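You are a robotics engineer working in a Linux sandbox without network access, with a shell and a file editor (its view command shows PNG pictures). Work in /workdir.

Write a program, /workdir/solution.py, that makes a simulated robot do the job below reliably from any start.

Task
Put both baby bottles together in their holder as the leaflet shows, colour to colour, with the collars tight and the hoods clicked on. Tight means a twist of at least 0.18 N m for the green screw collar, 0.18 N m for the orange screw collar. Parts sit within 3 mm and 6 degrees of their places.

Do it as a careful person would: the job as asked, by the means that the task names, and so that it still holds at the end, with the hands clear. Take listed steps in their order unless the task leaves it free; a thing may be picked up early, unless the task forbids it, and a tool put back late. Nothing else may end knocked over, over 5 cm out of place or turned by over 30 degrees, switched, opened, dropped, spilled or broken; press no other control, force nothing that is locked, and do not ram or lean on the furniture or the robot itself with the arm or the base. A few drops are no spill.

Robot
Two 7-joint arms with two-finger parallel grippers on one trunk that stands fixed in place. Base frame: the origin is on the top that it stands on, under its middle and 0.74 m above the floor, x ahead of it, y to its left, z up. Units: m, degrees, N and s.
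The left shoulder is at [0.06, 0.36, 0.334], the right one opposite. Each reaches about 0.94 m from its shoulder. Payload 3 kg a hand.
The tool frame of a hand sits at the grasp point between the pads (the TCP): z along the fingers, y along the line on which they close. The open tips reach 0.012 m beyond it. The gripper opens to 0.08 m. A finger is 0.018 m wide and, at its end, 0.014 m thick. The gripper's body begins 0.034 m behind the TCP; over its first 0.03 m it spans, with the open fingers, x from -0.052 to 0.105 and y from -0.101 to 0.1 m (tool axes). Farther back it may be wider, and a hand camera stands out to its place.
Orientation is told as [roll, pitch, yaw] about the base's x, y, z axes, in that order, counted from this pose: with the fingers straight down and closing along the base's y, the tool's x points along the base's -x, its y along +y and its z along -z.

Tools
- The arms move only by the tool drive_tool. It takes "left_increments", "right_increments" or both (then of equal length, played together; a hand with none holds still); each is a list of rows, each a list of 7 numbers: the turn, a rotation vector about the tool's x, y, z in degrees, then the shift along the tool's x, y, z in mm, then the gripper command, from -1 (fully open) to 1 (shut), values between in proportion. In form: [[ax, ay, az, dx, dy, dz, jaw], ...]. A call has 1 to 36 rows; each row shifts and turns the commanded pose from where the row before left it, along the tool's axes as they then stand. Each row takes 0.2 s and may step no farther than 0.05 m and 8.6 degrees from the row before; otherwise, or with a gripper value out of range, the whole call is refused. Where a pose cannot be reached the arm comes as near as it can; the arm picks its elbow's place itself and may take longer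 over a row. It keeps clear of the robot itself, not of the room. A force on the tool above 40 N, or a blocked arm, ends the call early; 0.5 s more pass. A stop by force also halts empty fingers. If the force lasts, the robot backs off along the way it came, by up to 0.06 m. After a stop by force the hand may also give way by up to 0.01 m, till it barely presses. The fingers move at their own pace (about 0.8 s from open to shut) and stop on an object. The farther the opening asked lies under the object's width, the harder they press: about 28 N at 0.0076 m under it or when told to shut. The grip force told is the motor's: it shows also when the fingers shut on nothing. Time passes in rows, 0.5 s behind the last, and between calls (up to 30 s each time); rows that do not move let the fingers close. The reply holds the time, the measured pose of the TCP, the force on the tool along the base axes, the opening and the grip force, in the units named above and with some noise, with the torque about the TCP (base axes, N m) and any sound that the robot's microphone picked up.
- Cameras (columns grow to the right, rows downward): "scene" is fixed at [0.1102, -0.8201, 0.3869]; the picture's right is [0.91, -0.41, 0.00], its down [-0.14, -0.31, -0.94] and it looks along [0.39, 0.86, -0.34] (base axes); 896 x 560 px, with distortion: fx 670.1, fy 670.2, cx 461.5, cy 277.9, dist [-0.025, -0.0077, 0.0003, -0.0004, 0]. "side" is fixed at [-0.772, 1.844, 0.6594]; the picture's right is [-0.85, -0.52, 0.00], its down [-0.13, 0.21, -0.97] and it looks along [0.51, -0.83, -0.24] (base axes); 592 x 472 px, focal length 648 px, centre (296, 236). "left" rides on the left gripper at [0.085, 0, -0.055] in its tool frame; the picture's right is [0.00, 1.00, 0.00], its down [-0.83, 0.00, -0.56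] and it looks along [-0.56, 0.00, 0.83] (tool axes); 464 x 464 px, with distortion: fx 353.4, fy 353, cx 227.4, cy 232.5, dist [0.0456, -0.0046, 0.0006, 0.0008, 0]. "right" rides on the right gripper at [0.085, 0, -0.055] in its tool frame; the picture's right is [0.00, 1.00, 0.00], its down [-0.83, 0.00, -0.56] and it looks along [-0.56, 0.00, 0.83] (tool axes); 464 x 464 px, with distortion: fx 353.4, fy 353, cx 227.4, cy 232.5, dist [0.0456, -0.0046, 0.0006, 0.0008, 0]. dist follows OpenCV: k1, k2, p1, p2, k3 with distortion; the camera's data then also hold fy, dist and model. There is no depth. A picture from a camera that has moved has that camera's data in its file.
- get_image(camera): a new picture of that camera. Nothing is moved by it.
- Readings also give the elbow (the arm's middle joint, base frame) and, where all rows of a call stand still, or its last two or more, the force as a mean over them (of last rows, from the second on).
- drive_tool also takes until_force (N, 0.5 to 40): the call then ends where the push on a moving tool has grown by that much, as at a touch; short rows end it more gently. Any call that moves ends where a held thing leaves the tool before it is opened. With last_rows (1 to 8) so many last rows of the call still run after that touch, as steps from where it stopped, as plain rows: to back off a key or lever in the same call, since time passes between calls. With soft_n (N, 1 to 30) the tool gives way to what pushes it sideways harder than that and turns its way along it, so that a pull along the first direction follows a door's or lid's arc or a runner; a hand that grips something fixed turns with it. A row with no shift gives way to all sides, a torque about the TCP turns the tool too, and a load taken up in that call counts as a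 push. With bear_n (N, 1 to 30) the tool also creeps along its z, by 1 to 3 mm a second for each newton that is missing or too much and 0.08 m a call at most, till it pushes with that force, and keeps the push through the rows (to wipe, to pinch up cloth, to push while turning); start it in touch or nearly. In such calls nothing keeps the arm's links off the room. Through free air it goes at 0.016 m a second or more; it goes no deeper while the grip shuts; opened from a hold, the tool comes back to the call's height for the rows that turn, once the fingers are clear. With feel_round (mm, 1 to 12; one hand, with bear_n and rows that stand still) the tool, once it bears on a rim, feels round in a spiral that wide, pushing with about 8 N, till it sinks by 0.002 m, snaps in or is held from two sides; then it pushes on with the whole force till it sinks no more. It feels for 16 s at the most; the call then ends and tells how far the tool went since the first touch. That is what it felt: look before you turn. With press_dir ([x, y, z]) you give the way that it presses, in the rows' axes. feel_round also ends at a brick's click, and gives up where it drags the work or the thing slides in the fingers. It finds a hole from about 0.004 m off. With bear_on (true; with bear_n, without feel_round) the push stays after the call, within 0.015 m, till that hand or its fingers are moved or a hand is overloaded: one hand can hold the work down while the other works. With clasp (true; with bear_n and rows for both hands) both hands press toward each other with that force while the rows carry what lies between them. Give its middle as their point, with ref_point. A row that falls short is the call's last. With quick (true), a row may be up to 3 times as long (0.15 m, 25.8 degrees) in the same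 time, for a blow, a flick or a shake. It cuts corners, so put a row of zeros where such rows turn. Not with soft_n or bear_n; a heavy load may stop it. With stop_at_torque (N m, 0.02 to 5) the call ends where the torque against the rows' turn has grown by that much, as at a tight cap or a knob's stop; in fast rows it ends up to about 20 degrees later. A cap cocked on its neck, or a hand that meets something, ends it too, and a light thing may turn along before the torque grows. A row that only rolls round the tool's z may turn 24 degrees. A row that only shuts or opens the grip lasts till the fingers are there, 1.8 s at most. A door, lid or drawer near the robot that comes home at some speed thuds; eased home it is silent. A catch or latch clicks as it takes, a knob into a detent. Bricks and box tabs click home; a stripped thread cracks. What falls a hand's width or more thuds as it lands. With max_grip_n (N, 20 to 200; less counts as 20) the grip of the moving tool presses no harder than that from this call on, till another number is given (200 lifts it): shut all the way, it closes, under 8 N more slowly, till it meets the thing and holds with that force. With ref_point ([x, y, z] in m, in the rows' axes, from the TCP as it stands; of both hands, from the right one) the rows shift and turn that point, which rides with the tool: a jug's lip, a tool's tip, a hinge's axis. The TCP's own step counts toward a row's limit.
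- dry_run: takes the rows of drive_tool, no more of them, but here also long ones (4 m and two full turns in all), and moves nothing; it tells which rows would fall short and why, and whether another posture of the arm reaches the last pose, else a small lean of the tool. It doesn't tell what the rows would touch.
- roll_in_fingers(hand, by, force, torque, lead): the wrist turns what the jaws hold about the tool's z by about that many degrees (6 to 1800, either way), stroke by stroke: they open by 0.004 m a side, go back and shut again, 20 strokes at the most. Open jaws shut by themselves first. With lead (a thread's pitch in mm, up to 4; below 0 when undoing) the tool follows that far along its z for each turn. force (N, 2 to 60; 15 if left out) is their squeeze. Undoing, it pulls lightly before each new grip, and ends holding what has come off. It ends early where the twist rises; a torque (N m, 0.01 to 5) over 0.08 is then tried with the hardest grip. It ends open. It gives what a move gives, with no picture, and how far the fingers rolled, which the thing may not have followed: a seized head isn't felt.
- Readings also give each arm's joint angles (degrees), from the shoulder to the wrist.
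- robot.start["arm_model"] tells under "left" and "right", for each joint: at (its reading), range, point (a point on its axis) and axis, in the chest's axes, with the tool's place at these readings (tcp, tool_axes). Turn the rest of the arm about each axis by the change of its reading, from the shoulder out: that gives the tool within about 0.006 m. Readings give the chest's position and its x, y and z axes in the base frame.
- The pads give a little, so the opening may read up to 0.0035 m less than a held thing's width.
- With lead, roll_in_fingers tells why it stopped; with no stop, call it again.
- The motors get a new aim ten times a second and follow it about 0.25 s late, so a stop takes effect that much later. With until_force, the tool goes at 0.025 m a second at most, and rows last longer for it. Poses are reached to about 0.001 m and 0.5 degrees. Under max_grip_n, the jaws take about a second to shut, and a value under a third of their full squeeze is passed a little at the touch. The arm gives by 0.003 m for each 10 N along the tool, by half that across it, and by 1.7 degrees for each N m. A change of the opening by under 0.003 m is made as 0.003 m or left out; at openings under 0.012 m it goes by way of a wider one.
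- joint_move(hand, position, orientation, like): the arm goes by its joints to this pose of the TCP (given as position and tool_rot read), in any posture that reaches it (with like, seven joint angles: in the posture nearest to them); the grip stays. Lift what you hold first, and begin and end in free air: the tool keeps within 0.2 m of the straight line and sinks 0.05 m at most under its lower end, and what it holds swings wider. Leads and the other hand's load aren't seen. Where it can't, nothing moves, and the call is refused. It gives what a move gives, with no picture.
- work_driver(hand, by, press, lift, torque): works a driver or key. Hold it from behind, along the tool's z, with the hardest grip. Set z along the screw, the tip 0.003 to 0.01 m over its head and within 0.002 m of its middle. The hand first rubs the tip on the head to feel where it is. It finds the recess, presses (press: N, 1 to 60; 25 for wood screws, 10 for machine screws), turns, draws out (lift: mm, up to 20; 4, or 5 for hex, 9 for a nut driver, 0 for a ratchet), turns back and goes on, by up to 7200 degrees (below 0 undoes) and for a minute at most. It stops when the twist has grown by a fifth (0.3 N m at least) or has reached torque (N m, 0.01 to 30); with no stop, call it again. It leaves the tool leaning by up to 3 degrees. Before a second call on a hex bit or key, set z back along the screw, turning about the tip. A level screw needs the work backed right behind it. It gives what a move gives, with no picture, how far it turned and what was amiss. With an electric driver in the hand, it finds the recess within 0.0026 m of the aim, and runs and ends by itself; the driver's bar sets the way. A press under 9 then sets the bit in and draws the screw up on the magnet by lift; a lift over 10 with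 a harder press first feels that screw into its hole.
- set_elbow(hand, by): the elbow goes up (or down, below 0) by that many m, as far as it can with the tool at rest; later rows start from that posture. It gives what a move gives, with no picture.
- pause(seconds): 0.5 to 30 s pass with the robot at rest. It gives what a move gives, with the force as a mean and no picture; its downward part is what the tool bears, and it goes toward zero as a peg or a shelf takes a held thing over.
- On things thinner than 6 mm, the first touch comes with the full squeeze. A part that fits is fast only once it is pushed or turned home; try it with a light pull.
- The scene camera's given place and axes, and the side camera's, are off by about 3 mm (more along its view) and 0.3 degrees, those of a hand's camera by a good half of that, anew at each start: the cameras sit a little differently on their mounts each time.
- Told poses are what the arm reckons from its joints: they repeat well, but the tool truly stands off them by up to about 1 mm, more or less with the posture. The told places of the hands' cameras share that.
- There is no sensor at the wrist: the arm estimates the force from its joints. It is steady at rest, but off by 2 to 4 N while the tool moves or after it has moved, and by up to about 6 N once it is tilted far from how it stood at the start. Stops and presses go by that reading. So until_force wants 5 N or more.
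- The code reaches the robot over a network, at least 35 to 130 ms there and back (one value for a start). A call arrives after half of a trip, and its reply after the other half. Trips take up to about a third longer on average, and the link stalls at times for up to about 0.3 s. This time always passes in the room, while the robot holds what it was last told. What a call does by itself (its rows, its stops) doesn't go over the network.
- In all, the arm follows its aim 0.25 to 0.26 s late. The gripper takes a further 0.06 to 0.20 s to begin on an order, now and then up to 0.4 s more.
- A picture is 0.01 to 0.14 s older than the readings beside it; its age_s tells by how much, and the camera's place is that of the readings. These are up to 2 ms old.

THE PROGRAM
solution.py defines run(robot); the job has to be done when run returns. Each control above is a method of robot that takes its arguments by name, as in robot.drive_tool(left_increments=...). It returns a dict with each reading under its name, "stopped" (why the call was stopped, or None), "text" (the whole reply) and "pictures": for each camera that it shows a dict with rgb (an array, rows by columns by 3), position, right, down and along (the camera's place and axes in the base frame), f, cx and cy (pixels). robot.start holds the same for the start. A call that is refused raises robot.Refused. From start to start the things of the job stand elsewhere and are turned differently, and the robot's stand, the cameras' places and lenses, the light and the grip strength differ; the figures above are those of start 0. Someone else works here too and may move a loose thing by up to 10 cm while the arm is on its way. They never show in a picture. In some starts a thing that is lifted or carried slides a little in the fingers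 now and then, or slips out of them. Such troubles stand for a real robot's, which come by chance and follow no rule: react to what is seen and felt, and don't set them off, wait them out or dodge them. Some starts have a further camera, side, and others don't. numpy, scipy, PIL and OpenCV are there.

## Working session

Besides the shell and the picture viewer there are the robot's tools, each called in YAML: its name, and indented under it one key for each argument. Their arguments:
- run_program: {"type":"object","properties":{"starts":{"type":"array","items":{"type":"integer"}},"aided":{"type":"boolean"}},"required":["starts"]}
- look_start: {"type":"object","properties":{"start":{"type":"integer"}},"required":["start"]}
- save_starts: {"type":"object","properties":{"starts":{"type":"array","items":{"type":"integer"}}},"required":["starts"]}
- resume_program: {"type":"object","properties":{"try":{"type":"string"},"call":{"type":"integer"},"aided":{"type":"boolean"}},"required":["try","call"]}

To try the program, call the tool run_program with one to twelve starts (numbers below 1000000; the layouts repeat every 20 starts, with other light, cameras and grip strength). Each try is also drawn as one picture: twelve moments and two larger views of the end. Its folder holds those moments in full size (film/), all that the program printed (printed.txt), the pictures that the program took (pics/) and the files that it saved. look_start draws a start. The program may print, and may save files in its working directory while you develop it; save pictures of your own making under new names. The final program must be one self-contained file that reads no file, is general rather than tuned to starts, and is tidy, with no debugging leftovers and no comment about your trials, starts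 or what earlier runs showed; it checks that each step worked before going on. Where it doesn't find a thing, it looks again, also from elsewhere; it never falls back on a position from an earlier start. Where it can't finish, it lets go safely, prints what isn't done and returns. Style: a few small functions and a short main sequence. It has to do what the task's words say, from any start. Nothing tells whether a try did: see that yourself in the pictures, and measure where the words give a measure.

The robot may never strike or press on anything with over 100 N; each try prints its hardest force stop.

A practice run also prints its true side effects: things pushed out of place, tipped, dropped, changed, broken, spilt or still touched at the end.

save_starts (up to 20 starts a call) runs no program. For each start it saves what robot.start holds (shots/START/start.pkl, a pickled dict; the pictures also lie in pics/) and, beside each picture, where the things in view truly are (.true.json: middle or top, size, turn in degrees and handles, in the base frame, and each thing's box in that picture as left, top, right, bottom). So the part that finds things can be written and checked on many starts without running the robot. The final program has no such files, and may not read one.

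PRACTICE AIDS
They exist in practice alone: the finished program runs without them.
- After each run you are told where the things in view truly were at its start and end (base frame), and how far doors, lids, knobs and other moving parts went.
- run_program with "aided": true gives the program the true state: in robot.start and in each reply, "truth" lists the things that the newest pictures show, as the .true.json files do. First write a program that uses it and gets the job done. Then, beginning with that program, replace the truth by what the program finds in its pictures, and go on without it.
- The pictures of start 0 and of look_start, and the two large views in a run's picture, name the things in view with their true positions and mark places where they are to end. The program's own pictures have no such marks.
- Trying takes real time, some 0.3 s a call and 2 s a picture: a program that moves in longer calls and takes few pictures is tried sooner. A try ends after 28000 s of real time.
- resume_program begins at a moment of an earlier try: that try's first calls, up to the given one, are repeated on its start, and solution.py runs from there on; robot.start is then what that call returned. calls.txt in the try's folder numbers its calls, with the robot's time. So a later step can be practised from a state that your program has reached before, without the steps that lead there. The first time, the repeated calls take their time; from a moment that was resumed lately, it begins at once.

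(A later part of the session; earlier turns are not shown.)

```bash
    planned, turner = job.cups[colour], job.other(holder)
    holder.set_jaws(0.075)
    holder.move(way[0])
    cup = see_stack(job, holder, holder.look(), colour)
    way = [shifted(pose, cup - planned) for pose in way]
    holder.move(*way[1:3])
    try:
        if not (holder.move(way[3], step=0.01, until_force=12) and holder.move(way[4], step=0.005, until_force=12)):
            raise Setback('the holding hand met something')
        if abs(holder.grip(0, max_grip_n=200) - KINDS['bottle'].width) > 0.004:
            raise Setback('the grip missed the bottle')
        screw_down(job, turner, holder, colour, way[4].yaw + 180 * holder.side + 30)
    finally:
        holder.grip(0.06)
        holder.grip(0.075)
        holder.move(shifted(holder.pose, way[3].place - way[4].place), step=0.01)
        holder.move(way[1], step=0.03)
        holder.move(way[0], Pose(at(cup, 0.215), holder.natural_yaw(cup), 0))
    down = see_seated(job, holder, part, TIGHT_SEAT)
    holder.park()
    if not down:
        raise Setback('the collar is not down')


def click(job, arm, part):
    """Presses the hood down with shut fingers, harder each time, until it is heard to snap."""
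    colour, top = part[0], job.top(part[0]) + FINGERTIP
    place = at(job.cups[colour], top)
    pose = best_pose(job, arm, [(lean / 50, Pose(place, yaw, lean)) for yaw in all_round(arm, place) for lean in (0, 10, 20)],
                     [0], [colour], lambda pose: [raised(pose, top + 0.04), pose])
    arm.move(*job.way(arm, raised(pose, top + 0.04)))
    pose = pose._replace(place=see_stack(job, arm, arm.look(), colour))
    arm.grip(0)
    for force in (27, 32, 36):
        arm.settle(raised(pose, top + 0.008))
        arm.move(raised(pose, top - 0.015), step=0.002, until_force=force)
        if 'snap' in arm.heard:
            break
    arm.move(raised(pose, top + 0.03))
    arm.grip(FULL_OPENING)
    if not see_seated(job, arm, part, CLICKED_SEAT) or 'snap' not in arm.heard:
        raise Setback('the hood has not clicked on')


# ---------------------------------------------------------------- the job

STEPS = [(put_on, 'bottle'), (put_on, 'tube'), (put_on, 'ring'), (put_on, 'teat'), (put_on, 'collar'), (tighten, 'collar'),
         (put_on, 'hood'), (click, 'hood')]


def back_off(job, arm):
    """Straight up out of whatever the hand is in."""
    hang = np.linalg.norm(arm.load.hang) if arm.load else FINGERTIP
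    near = [top for x, y, _, top in job.things() if apart((x, y), arm.place) < 0.04]
    arm.move(raised(arm.pose, max(arm.place[2], max(near, default=0.05) + hang + 0.025)), step=0.015)


def persist(job, arm, step, *arguments):
    """Does a step, trying it again after setbacks."""
    for job.setbacks in range(TRIES):
        try:
            return step(job, arm, *arguments)
        except Setback:
            with suppress(Setback):
                back_off(job, arm)
            if job.setbacks == TRIES - 1:
                raise


def run(robot):
    job = Job(robot)
    todo = [(step, (colour, name)) for step, name in STEPS for colour in COLOURS]
    try:
        survey(job)
        while todo:
            step, part = todo[0]
            arm = job.hands[part[0]]
            if step is put_on:
                arm.heard = ''
            persist(job, arm, step, part)
            arm.park()
            todo.pop(0)
    except (Trouble, robot.Refused) as trouble:
        for arm in job.arms:
            with suppress(Trouble, robot.Refused):
                if arm.load:
                    set_down(job, arm)
                arm.park()
        print(f'Stopped: {trouble}. Not done:', '; '.join(f'{step.__name__.replace("_", " ")} {" ".join(part)}' for step, part in todo))
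E
python3 - <<'E'
p='/workdir/src/a_body.py'; s=open(p).read()
s=s.replace("from contextlib import suppress\n","from contextlib import suppress\nfrom itertools import product\n")
s=s.replace("FINGERTIP = 0.012\n","FINGERTIP = 0.012\nPALM = 0.0325\nTRIES = 14\nRING_OF_TURNS = np.arange(24) * np.pi / 12\n")
open(p,'w').write(s)
E
grep -n "job.loose\|_wrap\|true_foot(p)" src/spy.py | cut -c1-140
```

```text
128:def _wrap(name, after=None, label=None):
187:_wrap('survey', lambda r, job: note('survey', [(_mm(a.mount[:3]), a.white.round(2)) for a in job.arms], 'leaflet', round(job.fixtures[-3
188:_wrap('set_up_camera', label=lambda *a: None)
189:_wrap('find_set', label=lambda *a: None)
190:_wrap('find_stacks', label=lambda *a: None)
191:_wrap('find_part', lambda r, job, arm, part, near: note('found again', part, job.loose[part]), lambda job, arm, part, near: part)
192:_wrap('fetch', lambda r, job, arm, part: note('fetched', part, 'w', arm.read('width'), 'hang', _mm(arm.load.hang), 'yaw', round(arm.load
193:_wrap('carry', label=lambda job, arm: arm.load.part)
194:_wrap('see_load', _load)
195:_wrap('see_stack', _stack)
196:_wrap('lower', label=lambda job, arm, aim: arm.load.part)
197:_wrap('see_seated', _seated, lambda job, arm, part: part)
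198:_wrap('put_on', label=lambda job, arm, part: part)
199:_wrap('plan_hold', lambda r, job, colour: note('hold', r[0].name, r[1][0].yaw))
200:_wrap('tighten', label=lambda job, arm, part: part)
201:_wrap('click', label=lambda job, arm, part: part)
202:_wrap('twist')
```

```bash
cd /workdir && ls -la . src dev && wc -l src/*.py && cat src/a_body.py
```

```text
.:
total 96
drwxr-xr-x 10 agent agent  4096 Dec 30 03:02 .
drwxr-xr-x 22 root  root   4096 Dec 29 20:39 ..
drwxr-xr-x  2 agent agent  4096 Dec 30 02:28 dev
drwxr-xr-x  2 agent agent  4096 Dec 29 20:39 pics
drwxr-xr-x 58 agent agent  4096 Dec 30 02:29 runs
drwxr-xr-x 22 agent agent  4096 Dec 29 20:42 shots
-rw-r--r--  1 agent agent 55872 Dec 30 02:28 solution.py
drwxr-xr-x  2 agent agent  4096 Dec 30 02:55 src
drwxr-xr-x  2 agent agent  4096 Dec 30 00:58 src_v0
drwxr-xr-x  2 agent agent  4096 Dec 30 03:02 src_v1
drwxr-xr-x  3 agent agent  4096 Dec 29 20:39 start0

dev:
total 152
drwxr-xr-x  2 agent agent 4096 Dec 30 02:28 .
drwxr-xr-x 10 agent agent 4096 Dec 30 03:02 ..
-rw-r--r--  1 agent agent 1683 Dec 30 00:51 aft0.py
-rw-r--r--  1 agent agent 1841 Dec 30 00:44 cal0.py
-rw-r--r--  1 agent agent 2101 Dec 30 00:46 col0.py
-rw-r--r--  1 agent agent  864 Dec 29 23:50 data.py
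-rw-r--r--  1 agent agent  671 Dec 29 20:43 e1.py
-rw-r--r--  1 agent agent 1072 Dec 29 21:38 e10.py
-rw-r--r--  1 agent agent 1670 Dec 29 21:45 e11.py
-rw-r--r--  1 agent agent 1656 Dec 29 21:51 e11b.py
-rw-r--r--  1 agent agent 1871 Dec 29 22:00 e11c.py
-rw-r--r--  1 agent agent 1384 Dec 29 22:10 e12.py
-rw-r--r--  1 agent agent  729 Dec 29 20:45 e2.py
-rw-r--r--  1 agent agent 1146 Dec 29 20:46 e3.py
-rw-r--r--  1 agent agent 1358 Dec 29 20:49 e4.py
-rw-r--r--  1 agent agent 1308 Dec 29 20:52 e5.py
-rw-r--r--  1 agent agent  330 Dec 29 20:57 e6.py
-rw-r--r--  1 agent agent  953 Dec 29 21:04 e7.py
-rw-r--r--  1 agent agent 1155 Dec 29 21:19 e8.py
-rw-r--r--  1 agent agent  467 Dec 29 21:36 e9.py
-rw-r--r--  1 agent agent 1763 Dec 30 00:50 held0.py
-rw-r--r--  1 agent agent 1684 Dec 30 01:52 hold1.py
-rw-r--r--  1 agent agent 1581 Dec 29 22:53 ik.py
-rw-r--r--  1 agent agent  776 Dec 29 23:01 ik2.py
-rw-r--r--  1 agent agent 3318 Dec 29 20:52 kit.py
-rw-r--r--  1 agent agent 2421 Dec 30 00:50 lab.py
-rw-r--r--  1 agent agent 2007 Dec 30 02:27 lab2.py
-rwxr-xr-x  1 agent agent  286 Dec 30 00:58 mk.sh
-rw-r--r--  1 agent agent 1134 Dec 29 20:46 mont.py
-rw-r--r--  1 agent agent 2086 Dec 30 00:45 mounts.pkl
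-rw-r--r--  1 agent agent 1926 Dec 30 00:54 mounts_cup.pkl
-rw-r--r--  1 agent agent 2759 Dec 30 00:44 shape0.py
-rw-r--r--  1 agent agent  580 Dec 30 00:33 show.py
-rw-r--r--  1 agent agent  765 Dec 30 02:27 slide1.py
-rw-r--r--  1 agent agent 1678 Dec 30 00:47 srch0.py
-rwxr-xr-x  1 agent agent  567 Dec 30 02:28 sum.sh
-rw-r--r--  1 agent agent 1958 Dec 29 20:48 vis.py
-rw-r--r--  1 agent agent 1305 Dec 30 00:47 whites.pkl

src:
total 96
drwxr-xr-x  2 agent agent  4096 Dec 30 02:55 .
drwxr-xr-x 10 agent agent  4096 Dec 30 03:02 ..
-rw-r--r--  1 agent agent  9474 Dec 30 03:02 a_body.py
-rw-r--r--  1 agent agent  1607 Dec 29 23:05 aided0.py
-rw-r--r--  1 agent agent 12051 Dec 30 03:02 b_sight.py
-rw-r--r--  1 agent agent 32647 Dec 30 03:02 c_job.py
-rw-r--r--  1 agent agent 10498 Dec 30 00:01 c_job0.py
-rw-r--r--  1 agent agent 10744 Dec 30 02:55 spy.py
-rw-r--r--  1 agent agent  2108 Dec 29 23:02 t_hold.py
  228 src/a_body.py
   47 src/aided0.py
  218 src/b_sight.py
  626 src/c_job.py
  226 src/c_job0.py
  233 src/spy.py
   22 src/t_hold.py
 1600 total
"""Puts two vented baby bottles together in their holder, in the leaflet's order."""
from collections import namedtuple
from contextlib import suppress
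from itertools import product

import cv2
import numpy as np
from scipy.optimize import least_squares
from scipy.spatial.transform import Rotation

UP = np.array([0.0, 0.0, 1.0])
CAMERA_AT = np.array([0.085, 0.0, -0.055])
CAMERA_ALONG = np.array([-0.56, 0.0, 0.83])
FULL_OPENING = 0.08
FINGERTIP = 0.012
PALM = 0.0325
TRIES = 14
RING_OF_TURNS = np.arange(24) * np.pi / 12
STILL = [0, 0, 0, 0, 0, 0]

# A pose of the tool: its place, its turn about the vertical, and how far its back leans ahead.
Pose = namedtuple('Pose', 'place yaw lean')


class Trouble(Exception):
    """A step that could not be done."""


class Setback(Trouble):
    """A step that went wrong and may be tried again."""


def axes_of(yaw, lean):
    return Rotation.from_euler('yz', [lean, yaw], degrees=True).as_matrix() @ np.diag([-1.0, 1.0, -1.0])


def at(xy, z):
    return np.array([xy[0], xy[1], z])


def shifted(pose, by):
    return pose._replace(place=pose.place + by)


def raised(pose, z):
    return pose._replace(place=at(pose.place, z))


def heading(degrees):
    return np.array([np.cos(np.radians(degrees)), np.sin(np.radians(degrees)), 0.0])


def tilted(degrees, towards):
    return heading(towards) * np.sin(np.radians(degrees)) + UP * np.cos(np.radians(degrees))


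def angle(a, b):
    return float(np.degrees(np.arccos(np.clip(a @ b, -1, 1))))


def bearing(vector):
    return float(np.degrees(np.arctan2(vector[1], vector[0])))


def apart(a, b):
    return float(np.hypot(a[0] - b[0], a[1] - b[1]))


def view_pose(target, distance, yaw, lean):
    """The pose in which the hand's camera has the target in the middle of its picture."""
    return Pose(target - axes_of(yaw, lean) @ (CAMERA_AT + CAMERA_ALONG * distance), yaw, lean)


# ---------------------------------------------------------------- the arms

class Arm:
    def __init__(self, robot, name):
        self.robot, self.name, self.reply = robot, name, robot.start
        self.side = 1 if name == 'left' else -1
        self.shoulder = np.array(robot.start['chest position']) + robot.start['arm_model'][name]['point'][0]
        self.yaw, self.jaw, self.heard, self.home = 0.0, -1.0, '', None
        self.load, self.last_held_at = None, None
        self.mount, self.white = np.zeros(6), np.ones(3)
        shot = robot.start['pictures'][name]
        self.from_camera = np.array([shot['right'], shot['down'], shot['along']]) @ (self.place - shot['position'])

    def read(self, what):
        return np.array(self.reply[f'{self.name}_{what}'])

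    @property
    def place(self):
        return self.read('position')

    @property
    def axes(self):
        return Rotation.from_euler('xyz', self.read('tool_rot'), degrees=True).as_matrix() @ axes_of(0, 0)

    @property
    def pose(self):
        across = self.axes[:, 1]
        yaw = self.yaw + (bearing(across) - 90 - self.yaw + 180) % 360 - 180
        lean = np.degrees(np.arctan2(-self.axes[:, 2] @ heading(yaw), -self.axes[2, 2]))
        return Pose(self.place, yaw, float(lean))

    def rows(self, way, step, turn):
        rows, last, place, axes = [], self.pose, self.place, self.axes
        for goal in way:
            swing = np.hypot(goal.yaw - last.yaw, goal.lean - last.lean)
            count = int(max(np.linalg.norm(goal.place - last.place) / step, swing / turn)) + 1
            for share in np.arange(1, count + 1) / count:
                there = Pose(*(a + share * (b - a) for a, b in zip(last, goal)))
                turned = axes_of(there.yaw, there.lean)
                spin = Rotation.from_matrix(axes.T @ turned).as_rotvec(degrees=True)
                rows.append([*map(float, spin), *map(float, axes.T @ (there.place - place) * 1000), self.jaw])
                place, axes = there.place, turned
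            last = goal
        return rows

    def drive(self, rows, **options):
        """Plays the rows; false if they ended at a touch that was asked for."""
        for first in range(0, len(rows), 20):
            self.reply = self.robot.drive_tool(**{f'{self.name}_increments': rows[first:first + 20]}, **options)
            self.yaw, self.heard = self.pose.yaw, self.heard + str(self.reply.get('heard') or '')
            stop = self.reply['stopped']
            if self.load:
                self.last_held_at = self.place
            if self.load and (self.read('grip_force') < 3 or self.read('width') < 0.005 or 'left the tool' in str(stop)):
                self.load = None
                raise Setback('the part slipped out')
            if stop and 'until_force' not in options:
                raise Setback(stop)
            if stop:
                return False
        return True

    def move(self, *way, step=0.048, **options):
        return self.drive(self.rows(way, step, 8.2) + [STILL + [self.jaw]] * (not options), **options)

    def settle(self, pose):
        for _ in range(3):
            self.move(pose, step=0.015)
            if np.linalg.norm(self.place - pose.place) < 0.0005:
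                break
        if np.linalg.norm(self.place - pose.place) > 0.002:
            raise Setback('the arm fell short')

    def reaches(self, *way):
        for step, turn in ((0.05, 10), (0.1, 20), (0.2, 45)):
            rows = self.rows(way, step, turn)
            if len(rows) <= 36:
                break
        return 'every row is in reach' in self.robot.dry_run(**{f'{self.name}_increments': rows})['text']

    def set_jaws(self, width):
        """The opening that the jaws take up during the next move."""
        self.jaw = float(np.clip(1 - 2 * width / FULL_OPENING, -1, 1))

    def grip(self, width, **options):
        self.set_jaws(width)
        self.drive([STILL + [self.jaw]], **options)
        return float(self.read('width'))

    def look(self):
        """A picture of the hand's camera without the fingers, and the tool's place as it was taken."""
        picture = Picture(self.robot.get_image(camera=self.name)['pictures'][self.name], self.mount, self.white)
        picture.tool, half = picture.told[0] + self.from_camera @ picture.told[1], self.read('width') / 2
        finger = np.vstack([block((-0.01, 0.01), (half - 0.001, half + 0.016), (-0.013, 0), 1),
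                            block((-0.012, 0.012), (half - 0.001, half + 0.03), (0.01, 0.034), 1)])
        for side in (1, -1):
            picture.cover(picture.tool + finger * [1, side, 1] @ self.axes.T)
        return picture

    def park(self):
        goal = Pose(np.array([0.36, self.side * 0.48, 0.3]), 0.0, 20.0)
        if np.linalg.norm(self.place - goal.place) > 0.02:
            self.move(raised(self.pose, max(self.place[2], 0.23 if self.home is not None else 0.31)), goal)
        if self.home is None:
            self.home = self.read('joint angles')
        if np.abs(self.read('joint angles') - self.home).max() > 35:
            with suppress(self.robot.Refused):
                self.reply = self.robot.joint_move(hand=self.name, position=goal.place.tolist(),
                                                   orientation=[0, goal.lean, 0], like=self.home.tolist())

    def natural_yaw(self, xy):
        return bearing(at(xy, 0) - self.shoulder)


# ---------------------------------------------------------------- keeping the hand clear

def block(xs, ys, backs, spacing=0.012):
    """Points on a box in the tool's axes; backs are distances behind the grasp point."""
    grid = [np.linspace(a, b, int(abs(b - a) / spacing) + 2) for a, b in (xs, ys, backs)]
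    return np.stack(np.meshgrid(*grid), -1).reshape(-1, 3) * [1, 1, -1]


def drum(radius, backs):
    turns, back = np.meshgrid(np.linspace(0, 2 * np.pi, 24, endpoint=False), np.arange(*backs, 0.02))
    return np.stack([radius * np.cos(turns), radius * np.sin(turns), -back], -1).reshape(-1, 3)


HAND_BODY = np.vstack([
    block((-0.021, 0.021), (-0.102, 0.102), (0.034, 0.1)),
    block((-0.052, -0.03), (-0.03, 0.03), (0.046, 0.08)),
    block((0.078, 0.11), (-0.014, 0.014), (0.052, 0.082)),
    block((0.03, 0.08), (-0.008, 0.008), (0.07, 0.095)),
    drum(0.05, (0.1, 0.125)), drum(0.09, (0.125, 0.29))])


def finger_reach(degrees):
    """How far the fingertips reach beyond the grasp point in a direction at that angle to the fingers."""
    return FINGERTIP * abs(np.cos(np.radians(degrees))) + 0.009 * abs(np.sin(np.radians(degrees)))


def body_height(lean):
    """The height of the lowest point of the hand, without its fingers, over the grasp point."""
    return float((HAND_BODY @ axes_of(0, lean)[2]).min())


def clearance(pose, jaws, posts):
    """The least gap between the hand, with its jaws anywhere between two widths, and upright posts."""
    inner, outer = min(jaws) / 2, max(jaws) / 2
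    finger = np.vstack([block((-0.009, 0.009), (inner, outer + 0.015), (-0.012, 0.004), 0.005),
                        block((-0.011, 0.011), (inner, outer + 0.021), (0.004, 0.018), 0.007),
                        block((-0.011, 0.011), (inner, outer + 0.028), (0.018, 0.034), 0.008)])
    points = pose.place + np.vstack([finger, finger * [1, -1, 1], HAND_BODY]) @ axes_of(pose.yaw, pose.lean).T
    posts = posts[np.hypot(*(posts[:, :2] - pose.place[:2]).T) < 0.4]
    beside = np.hypot(points[:, :1] - posts[:, 0], points[:, 1:2] - posts[:, 1]) - posts[:, 2]
    return float(np.maximum(beside, points[:, 2:] - posts[:, 3]).min(initial=1.0))
```

```bash
cd /workdir && cat src/b_sight.py
```

```text
# ---------------------------------------------------------------- shapes in pictures

class Solid:
    """Something turned about its z axis; each profile is a closed run of radius and height in mm."""

    def __init__(self, *profiles, shown=None):
        profiles = [np.array(profile, float) for profile in profiles]
        section = np.zeros((1200, 200), np.uint8)
        for profile in profiles:
            cv2.fillPoly(section, [np.int32(np.vstack([profile[::-1] * [-1, 1], profile]) * 4 + [0, 400])], 1)
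        self.section = cv2.erode(section, np.ones((5, 5))).astype(bool)
        self.profiles = [profile / 1000 for profile in profiles[-(shown or 0):]]
        self.length = self.profiles[-1][:, 1].max()

    def rest(self, axis):
        """From the spot on the ground under its middle to its foot, when it rests with that axis."""
        radii, heights = self.profiles[-1].T
        return at(-axis * self.length / 2, max(0, (radii * np.hypot(*axis[:2]) - heights * axis[2]).max()))

    def hidden(self, points, eye):
        rays = eye - points
        rays /= np.linalg.norm(rays, axis=1, keepdims=True)
        along = points[:, None] + rays[:, None] * np.geomspace(0.001, 0.14, 90)[:, None]
        across = np.minimum(np.hypot(along[..., 0], along[..., 1]) * 4000, 199).astype(int)
        return self.section[np.clip(along[..., 2] * 4000 + 400, 0, 1199).astype(int), across].any(axis=1)

    def features(self, eye):
        """What shows from the eye: points on edges, the edges' directions there, and points on faces."""
        edges, faces = [], []
        towards, away = np.arctan2(eye[1], eye[0]), np.hypot(eye[0], eye[1])
        for profile in self.profiles:
            runs = np.roll(profile, -1, 0) - profile
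            lengths = np.hypot(*runs.T)
            runs /= lengths[:, None]
            facing = lambda k, turns: runs[k, 1] * (away * np.cos(turns) - profile[k, 0]) > runs[k, 0] * (eye[2] - profile[k, 1])
            for k, (radius, height) in enumerate(profile):
                turns = np.linspace(-np.pi, np.pi, int(radius * 2500), endpoint=False)
                before, after = facing(k - 1, turns), facing(k, turns)
                turns = towards + turns[before | after if runs[k - 1] @ runs[k] < 0.8 else before != after]
                edges.append((around(radius, turns, height), around(1, turns + np.pi / 2, 0)))
                radii, heights = (profile[k] + runs[k] * np.arange(0.0012, lengths[k], 0.0025)[:, None]).T
                turns = np.linspace(-np.pi, np.pi, 12, endpoint=False)
                faces += [around(r, towards + turns[facing(k, turns)], h) for r, h in zip(radii[::2], heights[::2])]
                if radius and runs[k, 1] > 0:
                    graze = (radius + runs[k, 0] * (eye[2] - height) / runs[k, 1]) / away
                    for turn in towards + np.arccos([graze] * 2) * [1, -1] if abs(graze) < 1 else []:
                        edges.append((around(radii, turn, heights), around(runs[k, 0], turn + 0 * radii, runs[k, 1])))
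        points, directions = map(np.vstack, zip(*edges))
        shown, faces = ~self.hidden(points, eye), np.vstack(faces)
        return points[shown], directions[shown], faces[~self.hidden(faces, eye)]


def around(radius, turn, height):
    return np.stack(np.broadcast_arrays(radius * np.cos(turn), radius * np.sin(turn), height), -1)


def frame_of(axis):
    """The least turn that takes the vertical to this axis."""
    return Rotation.align_vectors([axis], [UP])[0].as_matrix()


def sample(image, pixels):
    return cv2.remap(image, np.atleast_3d(pixels).astype(np.float32), None, cv2.INTER_LINEAR)


class Picture:
    def __init__(self, shot, mount=np.zeros(6), white=np.ones(3)):
        self.lens = np.array([[shot['f'], 0, shot['cx']], [0, shot.get('fy', shot['f']), shot['cy']], [0, 0, 1]])
        self.told = np.array(shot['position']), np.array([shot['right'], shot['down'], shot['along']])
        self.correct(mount)
        size = shot['rgb'].shape[1::-1]
        maps = cv2.initUndistortRectifyMap(self.lens, np.array(shot.get('dist', np.zeros(5))), None, self.lens, size, cv2.CV_32FC1)
        rgb = cv2.remap(shot['rgb'], *maps, cv2.INTER_CUBIC, borderMode=cv2.BORDER_REPLICATE).astype(np.float32)
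        self.rgb = cv2.GaussianBlur(rgb, (0, 0), 1.0) / np.float32(white)
        self.free = np.ones(size[::-1], np.float32)
        tones = self.rgb @ np.float32([[0.5, 0.5, 0.5], [1.2, -1.2, 0], [0.6, 0.6, -1.2]]).T
        slopes = cv2.Scharr(tones, -1, 1, 0) / 32 + 1j * cv2.Scharr(tones, -1, 0, 1) / 32
        strength = cv2.dilate((np.abs(slopes) ** 2).sum(axis=2), np.ones((5, 5)))
        faint = np.maximum(2 * np.median(strength), (FAINT_EDGE * (self.rgb.mean(axis=2) + 30)) ** 2)
        edges = (slopes ** 2).sum(axis=2) / (strength + faint)
        self.edges = np.dstack([edges.real, edges.imag]).astype(np.float32)
        self.soft_edges = cv2.GaussianBlur(self.edges, (0, 0), 1.5)

    def correct(self, mount):
        """Shifts and turns the camera from where it is told to be, in its own axes."""
        place, axes = self.told
        self.place = place + mount[:3] @ axes
        self.matrix = self.lens @ Rotation.from_rotvec(mount[3:6]).as_matrix() @ axes

    def pixels(self, points):
        seen = (points - self.place) @ self.matrix.T
        return seen[..., :2] / np.maximum(seen[..., 2:], 0.01)

    def spots(self, pixels, z):
        rays = np.insert(np.array(pixels, float), 2, 1, axis=-1) @ np.linalg.inv(self.matrix).T
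        return self.place + rays * (z - self.place[2]) / rays[..., 2:]

    def cover(self, points):
        """Takes no account of what lies behind these points."""
        cv2.fillConvexPoly(self.free, cv2.convexHull(np.int32(self.pixels(points))), 0)

    def erase(self, points):
        """Wipes out the colours and edges among these points."""
        for layer in (self.rgb, self.edges, self.soft_edges):
            cv2.fillConvexPoly(layer, cv2.convexHull(np.int32(self.pixels(points))), (0, 0, 0))

    def tint_near(self, points, tint):
        mask = np.float32(has_tint(self.rgb, tint)).reshape(self.free.shape)
        size = int(20 / np.linalg.norm(points.mean(axis=0) - self.place))
        return sample(cv2.blur(mask, (size, size)), self.pixels(points)[None])[0] > 0.03

    def shows(self, points):
        return sample(self.free, self.pixels(points)[None])[0] > 0.99 if len(points) else np.zeros(0, bool)

    def outline(self, solid, foot, axis):
        """The solid's free edge points about its foot, their slants in the picture, and its free faces."""
        frame = frame_of(axis)
        points, directions, faces = (part @ frame.T for part in solid.features((self.place - foot) @ frame))
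        run = (self.pixels(foot + points + directions * 1e-4) - self.pixels(foot + points)) @ [1, 1j]
        slant = -(run / np.abs(run)) ** 2
        free = self.shows(foot + points)
        return points[free], np.stack([slant.real, slant.imag], -1)[free], faces[self.shows(foot + faces)], free.mean()

    def match(self, points, slants, soft=False):
        """How well each set of points lies on edges of those slants, up to 1."""
        return np.einsum('ijk,jk->i', sample(self.soft_edges if soft else self.edges, self.pixels(points)), slants) / len(slants)


FAINT_EDGE = 0.012
Sighting = namedtuple('Sighting', 'foot axis score colours', defaults=(UP, 0.0, np.zeros((1, 3))))
SCATTER = np.vstack([np.zeros(5), np.random.default_rng(0).normal(size=(400, 5))])


def fit(picture, solid, foot, spread, tilt=0.0, axis=UP, pull=0.0):
    """The pose near the given one in which the solid's edges lie best on the picture's."""
    spread, half = np.array([*spread, *np.radians([tilt, tilt])]), solid.length / 2
    middle, tips, best = foot + axis * half, frame_of(axis)[:, :2].T, np.zeros(5)
    seen = Sighting(foot, axis)
    for stage, scales in enumerate(([1, 1, 0.5], [0.4, 0.25, 0.15], [0.1, 0.05])):
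        points, slants, faces, share = picture.outline(solid, seen.foot, seen.axis)
        if share < 0.3:
            return Sighting(foot, axis)
        start = best
        for scale in scales:
            tries = best + SCATTER * spread * scale
            moved = seen.foot + (tries - start)[:, None, :3] + points
            if tilt:
                moved = moved + np.cross(((tries - start)[:, 3:] @ tips)[:, None], points - seen.axis * half)
            scores = picture.match(moved, slants, soft=stage == 0)
            k = np.argmax(scores - pull * ((tries / (spread + 1e-9)) ** 2).sum(axis=1))
            best = tries[k]
        turned = Rotation.from_rotvec(best[3:] @ tips).apply(axis)
        seen = Sighting(middle + best[:3] - turned * half, turned, float(scores[k]))
    return seen._replace(colours=sample(picture.rgb, picture.pixels(seen.foot + faces)[None])[0]) if len(faces) else seen


def square(reach, step):
    ticks = np.arange(-int(reach / step), int(reach / step) + 1) * step
    return np.stack(np.meshgrid(ticks, ticks, [0.0]), -1).reshape(-1, 3)


def search(picture, solid, middle, reach, axes=(UP,), tint=None):
    """The likeliest poses of the solid resting on the level of that point and within reach of it, best first."""
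    found, tiles = [], middle + square(reach + 0.02, 0.04)
    if reach:
        tiles = tiles[picture.shows(tiles + UP * solid.length / 2)]
    if reach and tint and len(tiles):
        tiles = tiles[picture.tint_near(tiles + UP * 0.015, tint)]
    for tile in tiles:
        step, finds = np.linalg.norm(tile + UP * solid.length - picture.place) / 140, []
        for axis in axes:
            points, slants, _, share = picture.outline(solid, tile + solid.rest(axis), axis)
            if share > 0.5:
                tries = tile + solid.rest(axis) + square(0.02 + step / 2, step)
                scores = picture.match(tries[:, None] + points[::2], slants[::2], soft=True)
                finds.append((scores.max(), tries[scores.argmax()], axis, step))
        found += sorted(finds, key=lambda find: -find[0])[:3]
    fits = [fit(picture, solid, foot, (step, step, 0), axis=axis)
            for _, foot, axis, step in sorted(found, key=lambda find: -find[0])[:8]]
    return sorted(fits, key=lambda seen: -seen.score)


TINTS = {'green': (80, 170, 0.13, 1), 'orange': (8, 65, 0.22, 1), 'blue': (185, 230, 0.35, 1), 'white': (0, 360, 0, 0.22), 'amber': (28, 60, 0.25, 1)}


def hue_and_depth(colours):
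    return cv2.cvtColor(np.float32(colours).reshape(-1, 1, 3), cv2.COLOR_RGB2HSV)[:, 0, :2].T


def has_tint(colours, tint):
    (hue, depth), (low, high, least, most) = hue_and_depth(colours), TINTS[tint]
    return (low <= hue) & (hue <= high) & (least <= depth) & (depth <= most) & colours.reshape(-1, 3).any(axis=1)


def tinted(seen, tint):
    """The share of what was seen that has this tint."""
    return has_tint(seen.colours, tint).mean()


def calibrate(pictures, solid, feet):
    """The shift and turn of a hand's camera on its mount that makes its pictures of standing things agree."""
    mount, top = np.zeros(6), UP * solid.length
    told = lambda picture, foot: np.append(picture.pixels(foot + top) / 0.6, np.linalg.norm(foot + top - picture.place) / 0.001)

    def misfit(guess):
        for picture in pictures:
            picture.correct(guess[:6])
        errors = [told(picture, at(guess[6 + 2 * k:], 0)) - seen for picture, k, seen in sightings]
        return np.concatenate(errors + [guess[:6] / [0.0015, 0.0015, 0.003, 0.0025, 0.0025, 0.0025]])

    for spread in (0.004, 0.001):
        fits = [(picture, k, fit(picture, solid, foot, [spread] * 3)) for picture in pictures for k, foot in enumerate(feet)]
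        sightings = [(picture, k, told(picture, seen.foot)) for picture, k, seen in fits if seen.score > 0.4]
        best = least_squares(misfit, np.concatenate([mount] + [foot[:2] for foot in feet]), x_scale=0.001, loss='soft_l1').x
        mount, feet = best[:6], [at(xy, 0) for xy in best[6:].reshape(-1, 2)]
    return mount, feet, np.sum(np.abs(misfit(best)[:-6]).reshape(-1, 3).max(axis=1) < 3)
```

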